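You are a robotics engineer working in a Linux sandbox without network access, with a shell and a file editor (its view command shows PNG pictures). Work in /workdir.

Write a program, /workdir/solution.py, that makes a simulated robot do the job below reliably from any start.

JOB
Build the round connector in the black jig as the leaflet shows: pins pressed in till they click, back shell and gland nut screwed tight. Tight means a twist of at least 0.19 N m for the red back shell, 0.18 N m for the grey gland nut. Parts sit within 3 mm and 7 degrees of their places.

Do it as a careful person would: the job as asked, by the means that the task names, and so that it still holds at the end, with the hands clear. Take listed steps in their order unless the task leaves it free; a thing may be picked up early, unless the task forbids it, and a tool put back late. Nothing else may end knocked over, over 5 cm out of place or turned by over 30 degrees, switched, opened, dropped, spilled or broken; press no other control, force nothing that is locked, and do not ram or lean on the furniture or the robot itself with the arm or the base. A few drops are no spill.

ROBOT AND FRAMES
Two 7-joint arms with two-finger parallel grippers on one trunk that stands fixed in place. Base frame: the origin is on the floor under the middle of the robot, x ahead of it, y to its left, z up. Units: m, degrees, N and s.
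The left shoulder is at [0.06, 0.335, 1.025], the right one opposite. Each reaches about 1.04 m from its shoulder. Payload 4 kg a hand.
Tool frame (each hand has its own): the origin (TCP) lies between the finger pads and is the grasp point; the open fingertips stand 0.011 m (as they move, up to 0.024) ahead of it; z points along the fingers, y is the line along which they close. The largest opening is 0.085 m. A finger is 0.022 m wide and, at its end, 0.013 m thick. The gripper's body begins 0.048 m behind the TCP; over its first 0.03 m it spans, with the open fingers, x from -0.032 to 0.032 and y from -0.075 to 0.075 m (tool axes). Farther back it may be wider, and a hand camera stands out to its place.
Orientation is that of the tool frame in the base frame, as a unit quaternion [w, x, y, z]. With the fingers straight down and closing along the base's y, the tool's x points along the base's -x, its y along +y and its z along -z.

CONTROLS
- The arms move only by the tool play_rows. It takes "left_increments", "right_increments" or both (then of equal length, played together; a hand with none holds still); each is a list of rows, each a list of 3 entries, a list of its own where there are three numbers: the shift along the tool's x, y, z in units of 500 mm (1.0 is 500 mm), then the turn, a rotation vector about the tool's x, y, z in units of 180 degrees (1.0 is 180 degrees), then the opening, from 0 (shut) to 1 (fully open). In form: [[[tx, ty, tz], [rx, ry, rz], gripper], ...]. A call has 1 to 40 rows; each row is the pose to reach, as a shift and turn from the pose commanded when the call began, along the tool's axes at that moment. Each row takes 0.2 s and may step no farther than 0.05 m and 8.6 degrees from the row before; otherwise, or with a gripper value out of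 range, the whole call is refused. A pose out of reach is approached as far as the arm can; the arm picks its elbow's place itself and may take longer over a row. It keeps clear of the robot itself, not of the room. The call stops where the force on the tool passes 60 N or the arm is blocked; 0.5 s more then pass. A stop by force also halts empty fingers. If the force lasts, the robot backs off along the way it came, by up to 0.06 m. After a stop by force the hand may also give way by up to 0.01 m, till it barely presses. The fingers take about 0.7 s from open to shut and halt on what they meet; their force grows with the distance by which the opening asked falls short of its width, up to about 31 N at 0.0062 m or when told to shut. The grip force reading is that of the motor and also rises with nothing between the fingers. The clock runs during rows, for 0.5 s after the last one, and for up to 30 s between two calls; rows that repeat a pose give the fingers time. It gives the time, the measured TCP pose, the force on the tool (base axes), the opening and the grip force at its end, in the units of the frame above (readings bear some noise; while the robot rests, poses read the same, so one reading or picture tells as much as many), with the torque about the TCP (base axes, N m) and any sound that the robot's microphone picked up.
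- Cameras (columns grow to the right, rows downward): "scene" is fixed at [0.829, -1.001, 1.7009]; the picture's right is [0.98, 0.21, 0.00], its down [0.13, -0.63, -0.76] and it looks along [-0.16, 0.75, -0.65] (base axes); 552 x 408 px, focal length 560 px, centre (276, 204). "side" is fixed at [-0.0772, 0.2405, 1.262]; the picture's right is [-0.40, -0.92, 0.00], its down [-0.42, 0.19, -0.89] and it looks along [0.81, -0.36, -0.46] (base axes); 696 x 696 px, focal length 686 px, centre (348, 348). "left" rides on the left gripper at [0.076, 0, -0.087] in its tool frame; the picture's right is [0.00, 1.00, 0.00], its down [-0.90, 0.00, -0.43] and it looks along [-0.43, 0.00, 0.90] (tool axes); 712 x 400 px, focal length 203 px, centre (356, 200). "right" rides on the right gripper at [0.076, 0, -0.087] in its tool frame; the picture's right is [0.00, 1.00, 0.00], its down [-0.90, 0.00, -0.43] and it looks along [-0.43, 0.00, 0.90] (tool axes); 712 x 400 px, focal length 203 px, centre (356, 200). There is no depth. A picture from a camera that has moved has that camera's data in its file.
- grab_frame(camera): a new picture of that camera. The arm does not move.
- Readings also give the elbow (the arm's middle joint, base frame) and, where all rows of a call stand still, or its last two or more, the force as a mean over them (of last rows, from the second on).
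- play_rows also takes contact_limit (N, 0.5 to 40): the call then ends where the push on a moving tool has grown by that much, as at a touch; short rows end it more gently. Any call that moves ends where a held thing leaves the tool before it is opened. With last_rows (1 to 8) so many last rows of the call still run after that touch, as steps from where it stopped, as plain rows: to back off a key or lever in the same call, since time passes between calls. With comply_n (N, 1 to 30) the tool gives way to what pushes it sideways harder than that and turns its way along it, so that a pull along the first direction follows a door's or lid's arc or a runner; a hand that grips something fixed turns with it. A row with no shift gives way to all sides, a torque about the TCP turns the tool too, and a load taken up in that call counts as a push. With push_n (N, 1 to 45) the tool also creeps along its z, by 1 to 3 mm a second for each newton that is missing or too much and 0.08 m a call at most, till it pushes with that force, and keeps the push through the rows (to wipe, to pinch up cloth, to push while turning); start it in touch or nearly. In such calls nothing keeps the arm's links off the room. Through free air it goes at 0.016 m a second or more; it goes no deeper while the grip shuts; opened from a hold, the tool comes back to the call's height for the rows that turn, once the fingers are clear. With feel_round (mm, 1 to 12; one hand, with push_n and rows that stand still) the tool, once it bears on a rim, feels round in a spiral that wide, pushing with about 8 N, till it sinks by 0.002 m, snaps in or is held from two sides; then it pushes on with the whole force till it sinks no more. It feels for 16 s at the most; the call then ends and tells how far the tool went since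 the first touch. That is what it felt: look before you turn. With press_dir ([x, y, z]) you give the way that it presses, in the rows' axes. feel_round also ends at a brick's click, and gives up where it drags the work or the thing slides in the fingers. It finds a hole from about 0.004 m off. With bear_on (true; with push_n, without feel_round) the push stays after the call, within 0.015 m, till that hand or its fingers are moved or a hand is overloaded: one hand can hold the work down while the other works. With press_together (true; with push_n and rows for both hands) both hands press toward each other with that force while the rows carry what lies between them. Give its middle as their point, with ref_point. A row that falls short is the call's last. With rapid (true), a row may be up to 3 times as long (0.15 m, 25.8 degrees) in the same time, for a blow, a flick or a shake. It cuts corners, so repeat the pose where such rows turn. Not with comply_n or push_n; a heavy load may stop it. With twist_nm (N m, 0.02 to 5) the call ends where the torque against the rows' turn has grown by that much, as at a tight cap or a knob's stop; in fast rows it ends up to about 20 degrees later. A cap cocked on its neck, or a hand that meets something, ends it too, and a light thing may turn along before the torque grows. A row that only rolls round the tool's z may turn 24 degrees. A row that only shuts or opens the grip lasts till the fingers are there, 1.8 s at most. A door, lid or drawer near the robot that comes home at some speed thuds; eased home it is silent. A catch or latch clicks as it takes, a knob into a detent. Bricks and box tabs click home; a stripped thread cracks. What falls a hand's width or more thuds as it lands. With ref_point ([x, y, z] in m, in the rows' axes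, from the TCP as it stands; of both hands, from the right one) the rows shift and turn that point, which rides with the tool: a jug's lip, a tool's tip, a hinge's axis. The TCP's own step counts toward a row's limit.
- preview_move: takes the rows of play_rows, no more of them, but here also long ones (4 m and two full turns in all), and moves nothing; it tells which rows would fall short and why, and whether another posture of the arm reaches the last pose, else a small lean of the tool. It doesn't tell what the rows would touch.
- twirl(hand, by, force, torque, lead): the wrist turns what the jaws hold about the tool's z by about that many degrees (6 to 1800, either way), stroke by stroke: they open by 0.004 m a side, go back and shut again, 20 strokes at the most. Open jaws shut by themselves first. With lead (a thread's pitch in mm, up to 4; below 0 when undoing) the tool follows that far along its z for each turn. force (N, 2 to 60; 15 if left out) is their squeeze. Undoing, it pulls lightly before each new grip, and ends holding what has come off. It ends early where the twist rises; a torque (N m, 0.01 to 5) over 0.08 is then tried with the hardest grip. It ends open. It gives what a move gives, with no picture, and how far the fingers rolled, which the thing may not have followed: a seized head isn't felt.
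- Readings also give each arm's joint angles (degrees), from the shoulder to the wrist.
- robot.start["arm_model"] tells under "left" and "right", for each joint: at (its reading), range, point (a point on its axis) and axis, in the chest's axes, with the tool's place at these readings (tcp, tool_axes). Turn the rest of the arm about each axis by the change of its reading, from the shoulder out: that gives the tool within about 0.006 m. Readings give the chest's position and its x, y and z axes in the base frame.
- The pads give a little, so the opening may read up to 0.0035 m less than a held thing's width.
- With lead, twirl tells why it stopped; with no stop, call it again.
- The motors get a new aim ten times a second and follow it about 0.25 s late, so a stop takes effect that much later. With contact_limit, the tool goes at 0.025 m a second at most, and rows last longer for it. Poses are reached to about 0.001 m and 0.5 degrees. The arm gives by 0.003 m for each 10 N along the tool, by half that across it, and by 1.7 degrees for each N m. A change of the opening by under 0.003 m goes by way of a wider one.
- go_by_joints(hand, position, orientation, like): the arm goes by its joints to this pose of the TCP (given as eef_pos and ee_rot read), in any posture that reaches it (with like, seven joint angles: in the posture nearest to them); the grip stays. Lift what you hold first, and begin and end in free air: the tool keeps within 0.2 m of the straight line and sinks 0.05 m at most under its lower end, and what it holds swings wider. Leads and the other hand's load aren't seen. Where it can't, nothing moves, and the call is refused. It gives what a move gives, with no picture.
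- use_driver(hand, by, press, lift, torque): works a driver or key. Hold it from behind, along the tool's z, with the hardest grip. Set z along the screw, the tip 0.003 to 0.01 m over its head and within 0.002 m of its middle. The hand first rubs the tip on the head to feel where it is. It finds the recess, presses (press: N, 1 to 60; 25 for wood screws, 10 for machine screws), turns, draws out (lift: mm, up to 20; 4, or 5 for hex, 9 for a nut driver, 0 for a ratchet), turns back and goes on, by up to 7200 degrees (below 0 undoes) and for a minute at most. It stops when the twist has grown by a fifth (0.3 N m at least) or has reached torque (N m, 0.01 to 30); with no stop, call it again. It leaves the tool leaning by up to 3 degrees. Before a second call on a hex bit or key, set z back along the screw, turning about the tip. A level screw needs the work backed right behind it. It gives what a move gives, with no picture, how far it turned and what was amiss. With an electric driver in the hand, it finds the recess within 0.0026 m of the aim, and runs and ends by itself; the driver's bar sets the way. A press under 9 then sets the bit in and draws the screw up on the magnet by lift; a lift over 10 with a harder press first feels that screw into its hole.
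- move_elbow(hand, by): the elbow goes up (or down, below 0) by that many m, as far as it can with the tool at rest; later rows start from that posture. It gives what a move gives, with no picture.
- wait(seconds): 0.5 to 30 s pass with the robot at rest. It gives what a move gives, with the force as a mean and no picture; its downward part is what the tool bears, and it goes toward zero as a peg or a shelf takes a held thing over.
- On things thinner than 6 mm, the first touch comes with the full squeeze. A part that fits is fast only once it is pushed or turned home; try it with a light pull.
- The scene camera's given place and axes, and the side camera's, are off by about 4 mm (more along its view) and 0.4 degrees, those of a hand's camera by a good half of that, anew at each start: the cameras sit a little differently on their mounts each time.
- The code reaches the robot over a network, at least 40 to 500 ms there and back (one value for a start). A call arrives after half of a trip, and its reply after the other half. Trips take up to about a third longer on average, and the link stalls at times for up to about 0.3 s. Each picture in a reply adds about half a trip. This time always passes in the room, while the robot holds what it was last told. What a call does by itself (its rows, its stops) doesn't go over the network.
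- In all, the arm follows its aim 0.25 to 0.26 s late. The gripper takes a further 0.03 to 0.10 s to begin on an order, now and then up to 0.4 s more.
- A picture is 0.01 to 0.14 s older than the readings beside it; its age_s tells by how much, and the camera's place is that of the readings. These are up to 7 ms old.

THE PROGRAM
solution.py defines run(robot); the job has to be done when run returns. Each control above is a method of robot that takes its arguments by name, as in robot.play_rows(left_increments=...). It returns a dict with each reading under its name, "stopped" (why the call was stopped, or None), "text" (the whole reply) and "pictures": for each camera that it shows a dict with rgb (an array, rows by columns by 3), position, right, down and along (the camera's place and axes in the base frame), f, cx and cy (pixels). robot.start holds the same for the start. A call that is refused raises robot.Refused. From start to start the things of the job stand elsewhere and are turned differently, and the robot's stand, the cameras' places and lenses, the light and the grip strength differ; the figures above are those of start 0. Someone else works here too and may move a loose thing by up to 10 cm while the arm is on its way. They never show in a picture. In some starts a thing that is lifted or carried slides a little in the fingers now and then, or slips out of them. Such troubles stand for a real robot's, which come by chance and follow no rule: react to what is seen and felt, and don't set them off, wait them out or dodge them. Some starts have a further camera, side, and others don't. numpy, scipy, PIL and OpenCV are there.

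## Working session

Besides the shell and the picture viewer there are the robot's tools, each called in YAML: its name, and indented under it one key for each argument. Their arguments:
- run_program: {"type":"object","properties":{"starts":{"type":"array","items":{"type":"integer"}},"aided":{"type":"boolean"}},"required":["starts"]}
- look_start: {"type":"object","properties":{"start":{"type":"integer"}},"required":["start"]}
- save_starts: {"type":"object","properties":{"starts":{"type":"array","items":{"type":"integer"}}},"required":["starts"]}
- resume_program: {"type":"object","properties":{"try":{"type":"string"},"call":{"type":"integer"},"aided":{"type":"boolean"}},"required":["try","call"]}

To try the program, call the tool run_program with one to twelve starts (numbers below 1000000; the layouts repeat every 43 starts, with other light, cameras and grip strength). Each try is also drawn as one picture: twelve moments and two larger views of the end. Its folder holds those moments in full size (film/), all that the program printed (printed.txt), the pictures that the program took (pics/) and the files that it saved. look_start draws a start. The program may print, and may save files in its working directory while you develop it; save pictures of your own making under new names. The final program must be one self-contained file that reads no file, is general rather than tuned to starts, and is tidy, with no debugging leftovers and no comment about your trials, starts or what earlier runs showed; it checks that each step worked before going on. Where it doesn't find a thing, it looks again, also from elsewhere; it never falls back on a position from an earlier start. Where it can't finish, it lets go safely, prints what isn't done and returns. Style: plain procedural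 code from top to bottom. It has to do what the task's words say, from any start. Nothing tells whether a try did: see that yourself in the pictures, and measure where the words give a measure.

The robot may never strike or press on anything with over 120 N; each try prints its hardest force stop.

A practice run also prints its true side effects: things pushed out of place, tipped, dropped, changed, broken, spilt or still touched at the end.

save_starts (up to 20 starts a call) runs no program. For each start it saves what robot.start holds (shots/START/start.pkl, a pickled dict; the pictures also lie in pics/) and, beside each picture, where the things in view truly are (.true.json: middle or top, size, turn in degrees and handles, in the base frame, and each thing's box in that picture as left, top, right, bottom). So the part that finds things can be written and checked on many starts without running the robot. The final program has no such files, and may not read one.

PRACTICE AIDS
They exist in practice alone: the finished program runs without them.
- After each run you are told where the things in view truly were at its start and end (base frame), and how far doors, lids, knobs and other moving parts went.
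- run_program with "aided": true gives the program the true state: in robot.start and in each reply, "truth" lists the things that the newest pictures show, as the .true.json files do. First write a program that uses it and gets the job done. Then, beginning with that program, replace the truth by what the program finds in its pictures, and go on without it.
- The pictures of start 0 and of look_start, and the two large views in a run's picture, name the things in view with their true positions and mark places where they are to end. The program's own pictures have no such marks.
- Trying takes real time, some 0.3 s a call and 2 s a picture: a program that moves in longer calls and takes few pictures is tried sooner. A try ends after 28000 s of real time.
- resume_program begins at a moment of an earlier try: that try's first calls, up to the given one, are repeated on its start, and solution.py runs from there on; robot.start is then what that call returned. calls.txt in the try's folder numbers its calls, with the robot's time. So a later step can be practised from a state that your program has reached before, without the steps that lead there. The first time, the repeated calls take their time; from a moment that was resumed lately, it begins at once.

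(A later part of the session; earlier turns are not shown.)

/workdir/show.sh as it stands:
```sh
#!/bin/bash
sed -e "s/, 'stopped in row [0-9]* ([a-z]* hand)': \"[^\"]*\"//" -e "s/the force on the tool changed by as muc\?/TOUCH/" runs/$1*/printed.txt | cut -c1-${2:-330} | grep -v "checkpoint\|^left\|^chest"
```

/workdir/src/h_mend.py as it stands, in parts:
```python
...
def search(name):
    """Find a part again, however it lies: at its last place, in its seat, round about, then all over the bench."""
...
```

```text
=================================================================================================================================================================================================================================================================================================================================================================================================================================================================================================================================================================================================================================================================================================================================================================================================================================================================================================================================================================================================================================================================================================================================================================================================================================================================================================================================================================================================================================================================================================================================================================================================================================================================================================================================================================================================================================================================================================================================================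=============================================================================================================================== built 12 t 919.1

start 7: the program ran to its end; ended at 848 s after 377 calls; force stops 0; side effects: none; picture: runs/027_start7/film.png
truly, at the start (base frame, m): flanged shell middle [0.469, 0.123, 0.759], turned -118.0 degrees; orange insert middle [0.563, -0.087, 0.753], turned -46.0 degrees; white pin spacer middle [0.521, -0.033, 0.746], turned 123.0 degrees; black rubber seal middle [0.6, 0.203, 0.751], turned 109.0 degrees; yellow clamp ring middle [0.67, 0.1, 0.746], turned 89.0 degrees; green earth pin middle [0.554, 0.168, 0.777], turned -47.0 degrees; brass pin middle [0.507, 0.217, 0.778], turned -47.0 degrees; brass pin middle [0.53, 0.192, 0.778], turned -47.0 degrees; brass pin middle [0.577, 0.143, 0.778], turned -47.0 degrees; brass pin middle [0.6, 0.118, 0.778], turned -47.0 degrees; red back shell middle [0.739, -0.197, 0.778], turned -41.0 degrees; grey gland nut middle [0.681, -0.095, 0.753], turned -60.0 degrees; pin rack middle [0.554, 0.168, 0.765], turned -47.0 degrees; leaflet middle [0.785, 0.229, 0.873], turned -44.0 degrees; door lever middle [0.573, 0.731, 1.021], turned to -0.0 degrees (shut 0.0, open 40.0)
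truly, at the end (base frame, m): flanged shell middle [0.643, 0.007, 0.763], turned -44.0 degrees; orange insert middle [0.645, 0.009, 0.783], turned -44.0 degrees; white pin spacer middle [0.644, 0.008, 0.802], turned 100.0 degrees; black rubber seal middle [0.644, 0.008, 0.845], turned 105.0 degrees; yellow clamp ring middle [0.644, 0.008, 0.852], turned 74.0 degrees; green earth pin middle [0.654, 0.018, 0.783], turned -93.0 degrees; brass pin middle [0.657, 0.001, 0.785], turned -16.0 degrees; brass pin middle [0.642, -0.007, 0.785], turned -50.0 degrees; brass pin middle [0.63, 0.005, 0.785], turned -48.0 degrees; brass pin middle [0.637, 0.02, 0.785], turned -18.0 degrees; red back shell middle [0.643, 0.007, 0.808], turned 5.0 degrees; grey gland nut middle [0.643, 0.007, 0.849], turned -71.0 degrees; door lever middle [0.573, 0.731, 1.021], turned to -0.0 degrees (shut 0.0, open 40.0); door middle [0.369, 0.935, 0.999], turned to 0.0 degrees (shut 0.0, open 100.0)
truly, parts that move: door lever turns from 0 (shut) to 40 (open) degrees: -0 at the start, -0 to -0 on the way, -0 at the end; door turns from 0 (shut) to 100 (open) degrees: 0 at the start, 0 to 0 on the way, 0 at the end
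ngers rolled': '910.0', 'strokes': '6'} [0.0, 0.0, 0.0] w 0.0599
[372 828s] twirl {'stopped': 'the twist at the wrist rose to the torque asked for', 'fingers rolled': '181.0', 'strokes': '4'} [0.1, -0.1, 0.0] w 0.0599
[373 840s] twirl {'stopped': 'the twist at the wrist rose to the torque asked for', 'fingers rolled': '2.0', 'strokes': '2'} [-0.1, 0.5, -1.3] w 0.0591
[375 841s] seated nut q 0.88 off [-0.38  0.47  0.2 ] ERR [0.2 0.6 0.3] tilt 0 dyaw -0.0
The connector is built.
==============================================================================================================================================================================================================================================================================================================================================================================================================================================================================================================================================================================================================================================================================================================================================================================================================================================================================================================================================================================================================================================================================================================================================================================================================================================================================================================================================================================================================================================================================================================================================================================================================================================================================================================================================================================================================================================================================================================================================================================================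================================================================================== built 12 t 848.2

start 11: the program ran to its end; ended at 752 s after 354 calls; force stops 0; side effects: none; picture: runs/027_start11/film.png
truly, at the start (base frame, m): flanged shell middle [0.399, 0.05, 0.759], turned 138.0 degrees; orange insert middle [0.359, 0.19, 0.753], turned 118.0 degrees; white pin spacer middle [0.45, -0.027, 0.746], turned -114.0 degrees; black rubber seal middle [0.677, -0.004, 0.751], turned 78.0 degrees; yellow clamp ring middle [0.688, -0.094, 0.746], turned -23.0 degrees; green earth pin middle [0.512, 0.181, 0.777], turned -34.0 degrees; brass pin middle [0.456, 0.219, 0.778], turned -34.0 degrees; brass pin middle [0.484, 0.2, 0.778], turned -34.0 degrees; brass pin middle [0.54, 0.161, 0.778], turned -34.0 degrees; brass pin middle [0.568, 0.142, 0.778], turned -34.0 degrees; red back shell middle [0.793, -0.089, 0.778], turned -114.0 degrees; grey gland nut middle [0.578, -0.131, 0.753], turned -112.0 degrees; pin rack middle [0.512, 0.181, 0.765], turned -34.0 degrees; leaflet middle [0.773, 0.173, 0.873], turned -49.0 degrees; door lever middle [0.503, 0.731, 1.021], turned to -0.0 degrees (shut 0.0, open 40.0)
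truly, at the end (base frame, m): flanged shell middle [0.573, 0.007, 0.763], turned -44.0 degrees; orange insert middle [0.574, 0.008, 0.783], turned -43.0 degrees; white pin spacer middle [0.573, 0.007, 0.802], turned -115.0 degrees; black rubber seal middle [0.573, 0.007, 0.845], turned 73.0 degrees; yellow clamp ring middle [0.574, 0.007, 0.852], turned -41.0 degrees; green earth pin middle [0.583, 0.018, 0.783], turned 19.0 degrees; brass pin middle [0.586, 0.001, 0.785], turned -27.0 degrees; brass pin middle [0.571, -0.007, 0.785], turned -70.0 degrees; brass pin middle [0.559, 0.004, 0.785], turned -50.0 degrees; brass pin middle [0.566, 0.02, 0.785], turned -42.0 degrees; red back shell middle [0.573, 0.007, 0.808], turned -175.0 degrees; grey gland nut middle [0.573, 0.007, 0.849], turned -121.0 degrees; door lever middle [0.503, 0.731, 1.021], turned to -0.0 degrees (shut 0.0, open 40.0); door middle [0.298, 0.935, 0.999], turned to 0.0 degrees (shut 0.0, open 100.0)
truly, parts that move: door lever turns from 0 (shut) to 40 (open) degrees: -0 at the start, -0 to -0 on the way, -0 at the end; door turns from 0 (shut) to 100 (open) degrees: 0 at the start, 0 to 0 on the way, 0 at the end
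rolled': '860.0', 'strokes': '6'} [-0.2, 0.2, 0.0] w 0.0594
[349 732s] twirl {'stopped': 'the twist at the wrist rose to the torque asked for', 'fingers rolled': '219.0', 'strokes': '4'} [0.2, -0.3, -1.1] w 0.0586
[350 744s] twirl {'stopped': 'the twist at the wrist rose to the torque asked for', 'fingers rolled': '2.0', 'strokes': '2'} [-0.2, -0.9, -1.0] w 0.0586
[352 745s] seated nut q 0.88 off [-0.53  0.4   0.3 ] ERR [-0.6  0.   0.2] tilt 0 dyaw -0.0
The connector is built.
==============================================================================================================================================================================================================================================================================================================================================================================================================================================================================================================================================================================================================================================================================================================================================================================================================================================================================================================================================================================================================================================================================================================================================================================================================================================================================================================================================================================================================================================================================================================================================================================================================================================================================================================================================================================================================================================================================================================================================================================================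================================================================================== built 12 t 751.9

start 14: the program ran to its end; ended at 668 s after 306 calls; force stops 0; side effects: none; picture: runs/027_start14/film.png
truly, at the start (base frame, m): flanged shell middle [0.308, 0.039, 0.759], turned 12.0 degrees; orange insert middle [0.319, 0.152, 0.753], turned -155.0 degrees; white pin spacer middle [0.501, -0.045, 0.746], turned -89.0 degrees; black rubber seal middle [0.469, -0.268, 0.751], turned 95.0 degrees; yellow clamp ring middle [0.352, -0.251, 0.746], turned -166.0 degrees; green earth pin middle [0.468, 0.197, 0.777], turned -56.0 degrees; brass pin middle [0.431, 0.254, 0.778], turned -56.0 degrees; brass pin middle [0.449, 0.225, 0.778], turned -56.0 degrees; brass pin middle [0.487, 0.169, 0.778], turned -56.0 degrees; brass pin middle [0.506, 0.14, 0.778], turned -56.0 degrees; red back shell middle [0.376, -0.105, 0.778], turned -116.0 degrees; grey gland nut middle [0.41, -0.241, 0.753], turned 80.0 degrees; pin rack middle [0.468, 0.197, 0.765], turned -56.0 degrees; leaflet middle [0.696, 0.028, 0.873], turned -91.0 degrees
truly, at the end (base frame, m): flanged shell middle [0.41, 0.05, 0.763], turned -89.0 degrees; orange insert middle [0.412, 0.05, 0.783], turned -91.0 degrees; white pin spacer middle [0.41, 0.05, 0.802], turned -91.0 degrees; black rubber seal middle [0.41, 0.051, 0.845], turned 109.0 degrees; yellow clamp ring middle [0.41, 0.05, 0.852], turned -136.0 degrees; green earth pin middle [0.425, 0.05, 0.783], turned -37.0 degrees; brass pin middle [0.414, 0.036, 0.785], turned -106.0 degrees; brass pin middle [0.398, 0.042, 0.785], turned -2.0 degrees; brass pin middle [0.398, 0.059, 0.785], turned -76.0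 degrees; brass pin middle [0.415, 0.064, 0.785], turned -75.0 degrees; red back shell middle [0.41, 0.05, 0.808], turned -100.0 degrees; grey gland nut middle [0.41, 0.05, 0.849], turned 69.0 degrees; orange top plate middle [0.474, -0.58, 0.758], turned -90.0 degrees; black stripper plate middle [0.55, -0.58, 0.756], turned -90.0 degrees; plate rest middle [0.55, -0.58, 0.746], turned -90.0 degrees
ers rolled': '990.0', 'strokes': '6'} [0.1, -0.3, -0.3] w 0.0603
[301 649s] twirl {'stopped': 'the twist at the wrist rose to the torque asked for', 'fingers rolled': '95.0', 'strokes': '3'} [0.3, -0.2, 0.9] w 0.0595
[302 661s] twirl {'stopped': 'the twist at the wrist rose to the torque asked for', 'fingers rolled': '2.0', 'strokes': '2'} [-0.4, 0.2, 0.7] w 0.0589
[304 662s] seated nut q 0.85 off [ 0.26 -0.11  0.09] ERR [ 0.1 -0.1  0.1] tilt 0 dyaw 0.0
The connector is built.
==========================================================================================================================================================================================================================================================================================================================================================================================================================================================================================================================================================================================================================================================================================================================================================================================================================================================================================================================================================================================================================================================================================================================================================================================================================================================================================================================================================================================================================================================================================================================================================================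====================================================================================================================================================================================================================================================================================================================================================================================================================================================================================================== built 12 t 668.1

start 15: the program ran to its end; ended at 846 s after 363 calls; force stops 0; side effects: none; picture: runs/027_start15/film.png
truly, at the start (base frame, m): flanged shell middle [0.417, 0.009, 0.759], turned -143.0 degrees; orange insert middle [0.508, -0.158, 0.753], turned 157.0 degrees; white pin spacer middle [0.598, -0.213, 0.746], turned -24.0 degrees; black rubber seal middle [0.523, -0.026, 0.751], turned 110.0 degrees; yellow clamp ring middle [0.701, -0.175, 0.746], turned 57.0 degrees; green earth pin middle [0.484, 0.092, 0.777], turned -46.0 degrees; brass pin middle [0.437, 0.141, 0.778], turned -46.0 degrees; brass pin middle [0.46, 0.116, 0.778], turned -46.0 degrees; brass pin middle [0.508, 0.067, 0.778], turned -46.0 degrees; brass pin middle [0.531, 0.043, 0.778], turned -46.0 degrees; red back shell middle [0.941, -0.158, 0.778], turned 159.0 degrees; grey gland nut middle [0.669, -0.29, 0.753], turned -164.0 degrees; pin rack middle [0.484, 0.092, 0.765], turned -46.0 degrees; leaflet middle [0.755, 0.041, 0.873], turned -43.0 degrees; door lever middle [0.538, 0.625, 1.021], turned to -0.0 degrees (shut 0.0, open 40.0)
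truly, at the end (base frame, m): flanged shell middle [0.608, -0.099, 0.763], turned -44.0 degrees; orange insert middle [0.609, -0.098, 0.783], turned -43.0 degrees; white pin spacer middle [0.608, -0.099, 0.802], turned -43.0 degrees; black rubber seal middle [0.609, -0.099, 0.845], turned 109.0 degrees; yellow clamp ring middle [0.609, -0.1, 0.852], turned 73.0 degrees; green earth pin middle [0.618, -0.089, 0.783], turned -77.0 degrees; brass pin middle [0.621, -0.105, 0.785], turned -48.0 degrees; brass pin middle [0.607, -0.114, 0.785], turned -62.0 degrees; brass pin middle [0.594, -0.102, 0.785], turned -122.0 degrees; brass pin middle [0.601, -0.087, 0.785], turned -58.0 degrees; red back shell middle [0.608, -0.099, 0.808], turned -155.0 degrees; grey gland nut middle [0.608, -0.099, 0.849], turned -164.0 degrees; door middle [0.334, 0.829, 0.999], turned to 0.0 degrees (shut 0.0, open 100.0); door lever middle [0.538, 0.625, 1.021], turned to -0.0 degrees (shut 0.0, open 40.0)
truly, parts that move: door lever turns from 0 (shut) to 40 (open) degrees: -0 at the start, -0 to -0 on the way, -0 at the end; door turns from 0 (shut) to 100 (open) degrees: 0 at the start, 0 to 0 on the way, 0 at the end
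ngers rolled': '820.0', 'strokes': '6'} [-0.3, -0.3, 0.1] w 0.061
[358 825s] twirl {'stopped': 'the twist at the wrist rose to the torque asked for', 'fingers rolled': '271.0', 'strokes': '4'} [-1.1, -0.1, 0.8] w 0.0612
[359 837s] twirl {'stopped': 'the twist at the wrist rose to the torque asked for', 'fingers rolled': '2.0', 'strokes': '2'} [0.1, 0.4, -1.0] w 0.0591
[361 839s] seated nut q 0.96 off [-0.68  0.23  0.08] ERR [0.  0.4 0.2] tilt 0 dyaw 0.0
The connector is built.
==============================================================================================================================================================================================================================================================================================================================================================================================================================================================================================================================================================================================================================================================================================================================================================================================================================================================================================================================================================================================================================================================================================================================================================================================================================================================================================================================================================================================================================================================================================================================================================================================================================================================================================================================================================================================================================================================================================================================================================================================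================================================================================== built 12 t 845.5

start 16: the program ran to its end; ended at 896 s after 400 calls; force stops 0; side effects: none; picture: runs/027_start16/film.png
truly, at the start (base frame, m): flanged shell middle [0.699, -0.115, 0.759], turned 56.0 degrees; orange insert middle [0.515, 0.251, 0.753], turned -12.0 degrees; white pin spacer middle [0.513, -0.026, 0.746], turned -156.0 degrees; black rubber seal middle [0.459, 0.099, 0.751], turned -19.0 degrees; yellow clamp ring middle [0.945, -0.109, 0.746], turned 128.0 degrees; green earth pin middle [0.521, 0.143, 0.777], turned -46.0 degrees; brass pin middle [0.474, 0.192, 0.778], turned -46.0 degrees; brass pin middle [0.498, 0.168, 0.778], turned -46.0 degrees; brass pin middle [0.545, 0.118, 0.778], turned -46.0 degrees; brass pin middle [0.569, 0.094, 0.778], turned -46.0 degrees; red back shell middle [0.821, -0.11, 0.778], turned -68.0 degrees; grey gland nut middle [0.737, 0.071, 0.753], turned 125.0 degrees; pin rack middle [0.521, 0.143, 0.765], turned -46.0 degrees; leaflet middle [0.776, 0.254, 0.873], turned -48.0 degrees
truly, at the end (base frame, m): flanged shell middle [0.643, 0.007, 0.763], turned -44.0 degrees; orange insert middle [0.644, 0.008, 0.783], turned -41.0 degrees; white pin spacer middle [0.643, 0.007, 0.802], turned -113.0 degrees; black rubber seal middle [0.643, 0.007, 0.845], turned -19.0 degrees; yellow clamp ring middle [0.643, 0.008, 0.852], turned 115.0 degrees; green earth pin middle [0.653, 0.018, 0.783], turned -87.0 degrees; brass pin middle [0.657, 0.002, 0.785], turned -35.0 degrees; brass pin middle [0.642, -0.007, 0.785], turned -45.0 degrees; brass pin middle [0.629, 0.004, 0.785],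 turned -40.0 degrees; brass pin middle [0.636, 0.02, 0.785], turned -14.0 degrees; red back shell middle [0.643, 0.007, 0.808], turned -51.0 degrees; grey gland nut middle [0.643, 0.007, 0.849], turned 115.0 degrees; door lever middle [0.573, 0.731, 1.021], turned to -0.0 degrees (shut 0.0, open 40.0); door middle [0.369, 0.935, 0.999], turned to 0.0 degrees (shut 0.0, open 100.0)
truly, parts that move: door lever turns from 0 (shut) to 40 (open) degrees: -0 at the start, -0 to -0 on the way, -0 at the end; door turns from 0 (shut) to 100 (open) degrees: 0 at the start, 0 to 0 on the way, 0 at the end
gers rolled': '960.0', 'strokes': '6'} [0.5, -0.3, 1.0] w 0.0602
[395 876s] twirl {'stopped': 'the twist at the wrist rose to the torque asked for', 'fingers rolled': '120.0', 'strokes': '3'} [-0.6, -0.6, 0.0] w 0.0597
[396 888s] twirl {'stopped': 'the twist at the wrist rose to the torque asked for', 'fingers rolled': '2.0', 'strokes': '2'} [0.4, -0.5, 0.5] w 0.0597
[398 889s] seated nut q 0.85 off [ 0.57 -0.32  0.06] ERR [0.6 0.2 0.1] tilt 0 dyaw -0.0
The connector is built.
===========================================================================================================================================================================================================================================================================================================================================================================================================================================================================================================================================================================================================================================================================================================================================================================================================================================================================================================================================================================================================================================================================================================================================================================================================================================================================================================================================================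===================================================================================================================================================================================================================================================================================================================================================================================================================================================================================================================================================================================================================================================================================================================== built 12 t 896.0

start 17: the program ran to its end; ended at 857 s after 394 calls; force stops 0; side effects: none; picture: runs/027_start17/film.png
truly, at the start (base frame, m): flanged shell middle [0.558, -0.056, 0.759], turned 31.0 degrees; orange insert middle [0.462, 0.111, 0.753], turned 48.0 degrees; white pin spacer middle [0.773, -0.264, 0.746], turned 127.0 degrees; black rubber seal middle [0.789, -0.052, 0.751], turned -91.0 degrees; yellow clamp ring middle [0.759, 0.051, 0.746], turned -106.0 degrees; green earth pin middle [0.648, 0.133, 0.777], turned -45.0 degrees; brass pin middle [0.6, 0.181, 0.778], turned -45.0 degrees; brass pin middle [0.624, 0.157, 0.778], turned -45.0 degrees; brass pin middle [0.672, 0.109, 0.778], turned -45.0 degrees; brass pin middle [0.696, 0.085, 0.778], turned -45.0 degrees; red back shell middle [0.703, -0.136, 0.778], turned 43.0 degrees; grey gland nut middle [0.872, -0.118, 0.753], turned -53.0 degrees; pin rack middle [0.648, 0.133, 0.765], turned -45.0 degrees; leaflet middle [0.829, 0.237, 0.873], turned -48.0 degrees
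truly, at the end (base frame, m): flanged shell middle [0.643, 0.007, 0.763], turned -44.0 degrees; orange insert middle [0.645, 0.008, 0.783], turned -43.0 degrees; white pin spacer middle [0.643, 0.007, 0.802], turned 173.0 degrees; black rubber seal middle [0.644, 0.007, 0.845], turned -104.0 degrees; yellow clamp ring middle [0.644, 0.007, 0.852], turned -105.0 degrees; green earth pin middle [0.654, 0.017, 0.783], turned -96.0 degrees; brass pin middle [0.657, 0.001, 0.785], turned -64.0 degrees; brass pin middle [0.642, -0.007, 0.785], turned -123.0 degrees; brass pin middle [0.63, 0.004, 0.785], turned -40.0 degrees; brass pin middle [0.637, 0.02, 0.785], turned -31.0 degrees; red back shell middle [0.643, 0.007, 0.808], turned 90.0 degrees; grey gland nut middle [0.643, 0.007, 0.849], turned -113.0 degrees; door lever middle [0.573, 0.731, 1.021], turned to -0.0 degrees (shut 0.0, open 40.0); door middle [0.369, 0.935, 0.999], turned to 0.0 degrees (shut 0.0, open 100.0)
truly, parts that move: door lever turns from 0 (shut) to 40 (open) degrees: -0 at the start, -0 to -0 on the way, -0 at the end; door turns from 0 (shut) to 100 (open) degrees: 0 at the start, 0 to 0 on the way, 0 at the end
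gers rolled': '800.0', 'strokes': '5'} [0.1, -0.2, -0.8] w 0.0612
[389 836s] twirl {'stopped': 'the twist at the wrist rose to the torque asked for', 'fingers rolled': '286.0', 'strokes': '4'} [0.2, 0.0, -0.1] w 0.0612
[390 848s] twirl {'stopped': 'the twist at the wrist rose to the torque asked for', 'fingers rolled': '2.0', 'strokes': '2'} [-0.2, 0.8, -1.5] w 0.0605
[392 850s] seated nut q 0.79 off [-0.07 -0.28  0.18] ERR [0.5 0.5 0.3] tilt 0 dyaw 0.0
The connector is built.
==============================================================================================================================================================================================================================================================================================================================================================================================================================================================================================================================================================================================================================================================================================================================================================================================================================================================================================================================================================================================================================================================================================================================================================================================================================================================================================================================================================================================================================================================================================================================================================================================================================================================================================================================================================================================================================================================================================================================================================================================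================================================================================== built 12 t 856.7

start 18: the program ran to its end; ended at 798 s after 381 calls; force stops 0; side effects: none; picture: runs/027_start18/film.png
truly, at the start (base frame, m): flanged shell middle [0.426, 0.036, 0.759], turned -66.0 degrees; orange insert middle [0.352, 0.108, 0.753], turned 178.0 degrees; white pin spacer middle [0.721, 0.002, 0.746], turned 50.0 degrees; black rubber seal middle [0.502, 0.003, 0.751], turned -32.0 degrees; yellow clamp ring middle [0.623, -0.216, 0.746], turned -38.0 degrees; green earth pin middle [0.598, 0.1, 0.777], turned -34.0 degrees; brass pin middle [0.541, 0.138, 0.778], turned -34.0 degrees; brass pin middle [0.57, 0.119, 0.778], turned -34.0 degrees; brass pin middle [0.626, 0.081, 0.778], turned -34.0 degrees; brass pin middle [0.654, 0.062, 0.778], turned -34.0 degrees; red back shell middle [0.734, -0.177, 0.778], turned -142.0 degrees; grey gland nut middle [0.602, -0.123, 0.753], turned -91.0 degrees; pin rack middle [0.598, 0.1, 0.765], turned -34.0 degrees; door lever middle [0.538, 0.695, 1.021], turned to -0.0 degrees (shut 0.0, open 40.0)
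truly, at the end (base frame, m): flanged shell middle [0.608, -0.028, 0.763], turned -44.0 degrees; orange insert middle [0.61, -0.027, 0.783], turned -45.0 degrees; white pin spacer middle [0.609, -0.028, 0.802], turned 27.0 degrees; black rubber seal middle [0.608, -0.028, 0.845], turned -35.0 degrees; yellow clamp ring middle [0.609, -0.028, 0.852], turned -40.0 degrees; green earth pin middle [0.619, -0.018, 0.783], turned 20.0 degrees; brass pin middle [0.622, -0.035, 0.785], turned 10.0 degrees; brass pin middle [0.607, -0.042, 0.785], turned -110.0 degrees; brass pin middle [0.594, -0.03, 0.785], turned -28.0 degrees; brass pin middle [0.602, -0.015, 0.785], turned -59.0 degrees; red back shell middle [0.608, -0.028, 0.808], turned -127.0 degrees; grey gland nut middle [0.608, -0.028, 0.849], turned -109.0 degrees; door lever middle [0.538, 0.695, 1.021], turned to -0.0 degrees (shut 0.0, open 40.0); door middle [0.334, 0.899, 0.999], turned to 0.0 degrees (shut 0.0, open 100.0)
truly, parts that move: door lever turns from 0 (shut) to 40 (open) degrees: -0 at the start, -0 to -0 on the way, -0 at the end; door turns from 0 (shut) to 100 (open) degrees: 0 at the start, 0 to 0 on the way, 0 at the end
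ngers rolled': '840.0', 'strokes': '6'} [0.6, 1.1, -0.7] w 0.0614
[376 778s] twirl {'stopped': 'the twist at the wrist rose to the torque asked for', 'fingers rolled': '245.0', 'strokes': '4'} [-0.3, -0.1, -0.7] w 0.0606
[377 790s] twirl {'stopped': 'the twist at the wrist rose to the torque asked for', 'fingers rolled': '2.0', 'strokes': '2'} [-0.6, 0.0, -0.2] w 0.0591
[379 791s] seated nut q 0.93 off [0.04 0.41 0.07] ERR [0.1 0.4 0.1] tilt 0 dyaw -0.0
The connector is built.
==============================================================================================================================================================================================================================================================================================================================================================================================================================================================================================================================================================================================================================================================================================================================================================================================================================================================================================================================================================================================================================================================================================================================================================================================================================================================================================================================================================================================================================================================================================================================================================================================================================================================================================================================================================================================================================================================================================================================================================================================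================================================================================== built 12 t 797.9
```

```bash
cd /workdir; for s in 0 1 2 4 5 7 11 14 15 16 17 18; do echo "=== $s"; ./show.sh 027_start$s/ 200 | grep "Trying\|UNWOUND\|FOUND\|feel_round\|preview\|fallen\|set_down\|thud\|Traceback\|pop\|crack" | cut -c1-170; done; ./show.sh 027_start 200 | grep "seated\|set_in\|held .* q" | python -c "
import sys,re,collections
q=collections.defaultdict(list)
for l in sys.stdin:
    m=re.search(r'(seated|held) (\w+).* q ([\d.]+)',l)
    if m: q[m[1],m[2]].append(float(m[3]))
for k,v in sorted(q.items()): print(k,len(v),sorted(v)[:4])
"
```

```text
=== 0
=== 1
=== 2
=== 4
=== 5
=== 7
=== 11
=== 14
=== 15
=== 16
=== 17
=== 18
('held', 'back') 33 [0.33, 0.39, 0.52, 0.53]
('held', 'brass') 96 [0.44, 0.44, 0.47, 0.48]
('held', 'earth') 26 [0.52, 0.54, 0.55, 0.58]
('held', 'insert') 26 [0.69, 0.7, 0.72, 0.72]
('held', 'nut') 30 [0.58, 0.62, 0.63, 0.77]
('held', 'ring') 30 [0.53, 0.58, 0.6, 0.6]
('held', 'seal') 26 [0.43, 0.45, 0.52, 0.52]
('held', 'shell') 24 [0.53, 0.53, 0.56, 0.57]
('held', 'spacer') 30 [0.27, 0.58, 0.64, 0.65]
('seated', 'back') 12 [0.64, 0.65, 0.67, 0.68]
('seated', 'insert') 12 [0.76, 0.78, 0.8, 0.8]
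('seated', 'nut') 12 [0.79, 0.85, 0.85, 0.88]
('seated', 'ring') 12 [0.73, 0.73, 0.75, 0.77]
('seated', 'seal') 12 [0.52, 0.58, 0.62, 0.64]
('seated', 'shell') 12 [0.69, 0.69, 0.73, 0.76]
('seated', 'spacer') 12 [0.72, 0.74, 0.74, 0.74]sed: can't read runs/027_start0/*/printed.txt: No such file or directory
sed: can't read runs/027_start1/*/printed.txt: No such file or directory
sed: can't read runs/027_start2/*/printed.txt: No such file or directory
sed: can't read runs/027_start4/*/printed.txt: No such file or directory
sed: can't read runs/027_start5/*/printed.txt: No such file or directory
sed: can't read runs/027_start7/*/printed.txt: No such file or directory
sed: can't read runs/027_start11/*/printed.txt: No such file or directory
sed: can't read runs/027_start14/*/printed.txt: No such file or directory
sed: can't read runs/027_start15/*/printed.txt: No such file or directory
sed: can't read runs/027_start16/*/printed.txt: No such file or directory
sed: can't read runs/027_start17/*/printed.txt: No such file or directory
sed: can't read runs/027_start18/*/printed.txt: No such file or directory
```

```bash
cd /workdir; cat > odd.sh <<'E'
#!/bin/bash
for d in runs/$1_*; do echo "=== $d $(tail -1 $d/printed.txt | sed 's/=*//')"; grep "Trying\|UNWOUND\|FOUND\|feel_round\|preview\|\] fallen\|set_down\|thud\|Traceback\|'pop\|crack\|DROP\|pick_fallen\|Stopped\|parked" $d/printed.txt | sed -e "s/; the commanded pose is now the measured one//; s/stopped in row [0-9]* ([a-z]* hand): //; s/{'stopped': //" | cut -c1-${2:-150}; done
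E
chmod +x odd.sh; ./odd.sh 027 170
```

```text
=== runs/027_start0  built 12 t 899.1
[56 132s] play_rows {'the right tool went since the first touch': '[-0.0074, 0.0091, 0.0007]', 'push': "{'push_n': 10, 'feel_round': 4} z819.3"} [-3.3, 0.7, 10.3] w 0.045
[221 412s] set_down spacer (540.0 2.5 739.7 y80.0 t0.0) lean 21
[261 477s] set_down back (690.0 -147.5 739.7 y40.0 t0.0) lean 40
[326 681s] set_down ring (690.0 -147.5 739.7 y40.0 t0.0) lean 20
[364 746s] set_down nut (540.0 2.5 739.7 y40.0 t0.0) lean 10
=== runs/027_start1  built 12 t 808.6
[32 86s] play_rows 'it sank and bears again, or is held from two sides', 'the left tool went since the first touch': '[-0.0008, 0.0002, -0.0182]', 'push': "{'push_n': 10,
[191 360s] set_down spacer (472.5 82.5 739.8 y80.0 t0.0) lean 10
[231 443s] set_down back (422.5 107.5 739.8 y80.0 t0.0) lean 31
=== runs/027_start11  built 12 t 751.9
[60 123s] play_rows 'it sank and bears again, or is held from two sides', 'the left tool went since the first touch': '[-0.0022, 0.0001, 0.0005]', 'push': "{'push_n': 10,
[244 379s] set_down back (436.6 92.0 739.7 y-60.0 t0.0) lean 30
[301 572s] set_down ring (436.6 67.0 739.7 y-20.0 t0.0) lean 11
=== runs/027_start14  built 12 t 668.1
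[232 466s] set_down seal (410.0 -127.5 739.8 y-0.0 t0.0) lean 10
=== runs/027_start15  built 12 t 845.5
Trying again: the earth slipped out of the fingers
[94 197s] FOUND earth (483.7 91.7 743.9 y0.0 t0.0) ERR [-0.3 -0.3 -0.1] tilt 0 dyaw 0.0
[265 488s] set_down back (421.4 13.6 739.9 y60.0 t0.0) lean 51
=== runs/027_start16  built 12 t 896.0
[28 86s] FOUND shell (617.7 -96.2 739.8 y56.4 t0.0) ERR [-0.3 -0.2 -0.2] tilt 0 dyaw -0.6
[212 362s] play_rows {'the left tool went since the first touch': '[0.0, 0.0039, 0.0]', 'push': "{'push_n': 10, 'feel_round': 4} z840.3"} [-2.9, -1.0, 7.7] w 0.0099
[238 414s] play_rows {'the left tool went since the first touch': '[-0.0031, 0.0009, -0.0002]', 'push': "{'push_n': 10, 'feel_round': 4} z819.8"} [-0.8, -0.7, 9.5] w 0.04
[264 471s] set_down back (533.7 268.7 739.8 y40.0 t0.0) lean 20
[333 692s] set_down ring (658.7 143.7 739.8 y-0.0 t0.0) lean 40
[376 761s] set_down nut (633.7 143.7 739.8 y20.0 t0.0) lean 10
=== runs/027_start17  built 12 t 856.7
[209 348s] set_down spacer (506.3 91.2 739.9 y20.0 t0.0) lean 10
[242 409s] set_down back (506.3 91.2 739.9 y40.0 t0.0) lean 20
[280 571s] set_down seal (506.3 66.2 739.9 y-20.0 t0.0) lean 31
[325 640s] set_down ring (506.3 91.2 739.9 y-0.0 t0.0) lean 11
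[367 707s] set_down nut (506.3 66.2 739.9 y-40.0 t0.0) lean 50
=== runs/027_start18  built 12 t 797.9
[218 337s] set_down spacer (575.0 260.0 739.8 y80.0 t0.0) lean 10
[261 409s] set_down back (425.0 110.0 739.8 y20.0 t0.0) lean 2
[327 614s] set_down ring (475.0 35.0 739.8 y0.0 t0.0) lean 20
=== runs/027_start2  built 12 t 782.2
[202 333s] set_down spacer (496.3 301.2 739.7 y20.0 t0.0) lean 20
[238 388s] set_down back (496.3 301.2 739.7 y-20.0 t0.0) lean 29
[324 629s] set_down nut (471.3 351.2 739.7 y60.0 t0.0) lean 50
=== runs/027_start4  built 12 t 940.3
[35 118s] fallen shell (670.9 -34.8 739.8 y5.9 t0.7) q 0.68 colour 0.87 ERR [-0.1 -0.  -0.2] tilt 0 dyaw -0.1
[35 118s] FOUND shell (670.9 -35.1 739.7 y5.9 t0.0) ERR [-0.1 -0.1 -0.3] tilt 0 dyaw -0.1
[355 792s] set_down nut (700.0 -235.0 739.7 y-0.0 t0.0) lean 10
=== runs/027_start5  built 12 t 919.1
Trying again: the earth slipped out of the fingers
[75 170s] FOUND earth (419.0 79.6 743.7 y0.0 t0.0) ERR [-0.  -0.4 -0.3] tilt 0 dyaw 0.0
[220 442s] set_down spacer (540.6 94.6 739.7 y60.0 t0.0) lean 30
[309 698s] set_down ring (665.6 -205.4 739.7 y-0.0 t0.0) lean 10
[331 751s] play_rows {'the right tool went since the first touch': '[-0.003, -0.0013, -0.0047]', 'push': "{'push_n': 10, 'feel_round': 4} z871.0"} [2.2, 3.3, 5.9] w 0.028
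=== runs/027_start7  built 12 t 848.2
Trying again: the shell slipped out of the fingers
[48 122s] fallen shell (476.0 131.0 740.2 y-120.4 t0.6) q 0.58 colour 0.83 ERR [-0.  -0.2  0.2] tilt 0 dyaw -0.4
[48 122s] FOUND shell (475.9 130.7 739.9 y-120.3 t0.0) ERR [-0.1 -0.3 -0.1] tilt 0 dyaw -0.3
[256 451s] set_down back (508.8 73.7 739.9 y40.0 t0.0) lean 0
[354 705s] set_down nut (508.8 73.7 739.9 y20.0 t0.0) lean 10
```

```bash
cd /workdir; f(){ grep -B$3 -A$4 "^\[$2 .*feel_round" runs/027_start$1/printed.txt | sed -e "s/; the commanded pose is now the measured one//; s/stopped in row [0-9]* ([a-z]* hand): //; s/{'stopped': //" | cut -c1-260; echo; }; f 0 56 9 7; f 11 60 6 5; f 16 212 8 7; f 16 238 6 3; f 1 32 6 2; f 5 331 6 5
```

```text
[39 97s]        ERR [-0.3 -0.3 -0.3] tilt 0 dyaw -0.4
[39 97s] choose insert right (715.4 -160.1 777.5 y180.0 t180.0) False
[45 108s] picked insert [ 0.03 -0.13 37.94] axis [0.   0.34]
[46 108s] held insert q 0.76 [-0.12 -0.11 37.81] axis [0.24 0.29] w 0.045
[46 108s]        ERR [-0.4  0.1  0.1] tilt 0 dyaw -0.4
[48 113s] held insert q 0.72 [-0.37 -0.17 37.66] axis [0.42 0.27] w 0.045
[48 113s]        ERR [-0.1 -0.5  0. ] tilt 0 dyaw -0.3
[54 121s] play_rows 'TOUCH z818.8'} [-0.8, -0.1, -0.3] w 0.045
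[55 123s] play_rows {'push': "{'push_n': 8} z818.5"} [0.6, -1.5, 7.4] w 0.045
[56 132s] play_rows {'the right tool went since the first touch': '[-0.0074, 0.0091, 0.0007]', 'push': "{'push_n': 10, 'feel_round': 4} z819.3"} [-3.3, 0.7, 10.3] w 0.045
[59 136s] held insert q 0.77 [-0.54 -0.17 37.5 ] axis [0.68 0.24] w 0.045
[59 136s]        ERR [ 0.4 -0.4 -0.8] tilt 1 dyaw -0.4
[65 144s] play_rows 'TOUCH z807.4'} [-0.7, 0.0, 0.3] w 0.045
[65 144s] set_in insert [0.31 0.28 0.23]
[69 150s] play_rows 'TOUCH z819.8'} [-0.3, -0.4, 0.3] w 0.0
[69 150s] touch insert proud 0.5
[70 152s] play_rows {'push': "{'push_n': 8} z819.8"} [-3.6, -1.9, 7.2] w 0.0

[50 100s] held insert q 0.76 [-0.76 -0.13 37.2 ] axis [0.42 0.16] w 0.0446
[50 100s]        ERR [ 0.4  0.1 -0.5] tilt 0 dyaw -0.4
[53 108s] held insert q 0.7 [-1.18 -0.11 37.06] axis [0.81 0.19] w 0.0446
[53 108s]        ERR [-0.5 -0.1  0.4] tilt 1 dyaw -0.3
[58 114s] play_rows 'TOUCH z812.2'} [0.1, 0.3, 0.8] w 0.0453
[59 116s] play_rows {'push': "{'push_n': 8} z812.1"} [-2.9, 1.6, 8.1] w 0.0453
[60 123s] play_rows 'it sank and bears again, or is held from two sides', 'the left tool went since the first touch': '[-0.0022, 0.0001, 0.0005]', 'push': "{'push_n': 10, 'feel_round': 4} z812.6"} [-0.3, 0.3, 0.8] w 0.0453
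[63 126s] held insert q 0.72 [-1.94 -0.05 42.17] axis [1.87 0.21] w 0.0453
[63 126s]        ERR [-0.6 -0.7 -0.2] tilt 0 dyaw -0.7
[69 132s] play_rows 'TOUCH z812.2'} [0.3, 0.5, 0.0] w 0.0453
[69 132s] set_in insert [ 0.31 -0.16  0.33]
[74 139s] play_rows 'TOUCH z819.8'} [0.2, 0.2, 0.7] w 0.0002

[191 318s] choose brass 4 left (474.3 192.0 822.2 y135.0 t180.0) False
[201 331s] picked brass 4 [ 0.55 -0.09 75.54] axis [-0.21  0.09]
[202 331s] held brass 4 q 0.61 [ 0.62 -0.11 75.69] axis [-0.01  0.11] w 0.0095
[202 331s]        ERR [ 0.4 -0.3 -0.1] tilt 1 dyaw 0.0
[204 336s] held brass 4 q 0.52 [-0.   -0.04 75.62] axis [0.27 0.11] w 0.0095
[204 336s]        ERR [-0.6  0.3  0.2] tilt 0 dyaw -0.0
[210 343s] play_rows 'TOUCH z868.1'} [-0.4, 1.0, -1.2] w 0.0095
[211 345s] play_rows {'push': "{'push_n': 8} z850.1"} [0.5, 0.2, -0.3] w 0.0095
[212 362s] play_rows {'the left tool went since the first touch': '[0.0, 0.0039, 0.0]', 'push': "{'push_n': 10, 'feel_round': 4} z840.3"} [-2.9, -1.0, 7.7] w 0.0099
[212 362s] set_in brass 4 [ 0.69  3.69 11.92]
[220 372s] play_rows 'TOUCH z839.9', 'heard': 'snap'} [0.8, 0.3, 0.9] w 0.0001
[220 372s] touch brass 4 proud 0.0
[221 374s] play_rows {'push': "{'push_n': 8} z839.9"} [-1.7, 1.3, 7.6] w 0.0001
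[222 375s] checkpoint spacer
[222 375s] choose spacer left (513.7 -26.3 764.1 y150.0 t180.0) False
[224 378s] look_for spacer True (512.7 -25.8 739.8 y-11.8 t0.0) q 0.88

[229 383s] held spacer q 0.84 [-1.03  0.12 24.15] axis [0.14 0.09] w 0.0452
[229 383s]        ERR [-0.1  0.1  0.4] tilt 0 dyaw 0.1
[231 389s] held spacer q 0.77 [-1.22  0.1  24.13] axis [0.2  0.08] w 0.0452
[231 389s]        ERR [ 0.1 -0.2  0.1] tilt 0 dyaw -0.0
[236 394s] play_rows 'TOUCH z839.3'} [-0.9, 0.8, 0.9] w 0.0452
[237 396s] play_rows {'push': "{'push_n': 8} z832.7"} [-0.4, -0.8, -0.7] w 0.0452
[238 414s] play_rows {'the left tool went since the first touch': '[-0.0031, 0.0009, -0.0002]', 'push': "{'push_n': 10, 'feel_round': 4} z819.8"} [-0.8, -0.7, 9.5] w 0.0452
[238 414s] set_in spacer [-1.94  2.28 -0.11]
[250 434s] seated spacer q 0.72 off [-2.15  2.14  0.72] ERR [-0.1  0.1  0.5] tilt 0 dyaw -0.0
[250 434s] checkpoint back

[24 70s] held shell q 0.63 [-0.32 -0.17 49.14] axis [-0.04  0.19] w 0.0503
[24 70s]        ERR [-0.1 -0.3 -0.4] tilt 0 dyaw -0.3
[26 75s] held shell q 0.61 [-0.5  -0.16 49.21] axis [0.04 0.19] w 0.0503
[26 75s]        ERR [-0.4  0.2 -0.6] tilt 0 dyaw 0.0
[30 80s] play_rows 'TOUCH z811.6'} [-0.8, -0.2, 0.2] w 0.0503
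[31 82s] play_rows {'push': "{'push_n': 8} z811.0"} [-5.0, 2.4, 6.9] w 0.0503
[32 86s] play_rows 'it sank and bears again, or is held from two sides', 'the left tool went since the first touch': '[-0.0008, 0.0002, -0.0182]', 'push': "{'push_n': 10, 'feel_round': 4} z792.7"} [1.1, -0.6, 1.0] w 0.0503
[32 86s] set_in shell [-0.8  -0.03 -0.28]
[36 90s] seated shell q 0.79 off [-0.47 -0.01  0.22] ERR [-0.4 -0.3 -0. ] tilt 0 dyaw 0.5

[321 716s] held ring q 0.82 [-0.04  0.02 25.63] axis [0.2 0. ] w 0.0292
[321 716s]        ERR [-0.9  0.5  0.3] tilt 0 dyaw 0.0
[323 722s] held ring q 0.74 [-0.   -0.06 25.64] axis [0.39 0.01] w 0.0292
[323 722s]        ERR [-0.5  0.  -0.1] tilt 0 dyaw -0.0
[329 732s] play_rows 'TOUCH z878.5'} [0.1, -0.4, -0.2] w 0.0289
[330 734s] play_rows {'push': "{'push_n': 8} z877.4"} [-0.9, -1.5, 3.0] w 0.0289
[331 751s] play_rows {'the right tool went since the first touch': '[-0.003, -0.0013, -0.0047]', 'push': "{'push_n': 10, 'feel_round': 4} z871.0"} [2.2, 3.3, 5.9] w 0.0289
[331 751s] set_in ring [-1.99 -0.86 -0.3 ]
[335 758s] play_rows 'TOUCH z882.3'} [-0.1, -0.3, 1.6] w 0.0
[335 758s] touch ring proud 1.0
[336 760s] play_rows {'push': "{'push_n': 8} z882.1"} [-3.5, -0.9, 8.3] w 0.0
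[339 763s] seated ring q 0.77 off [-1.07 -0.7   0.18] ERR [-0.2 -0.3 -0.2] tilt 0 dyaw 0.0
```

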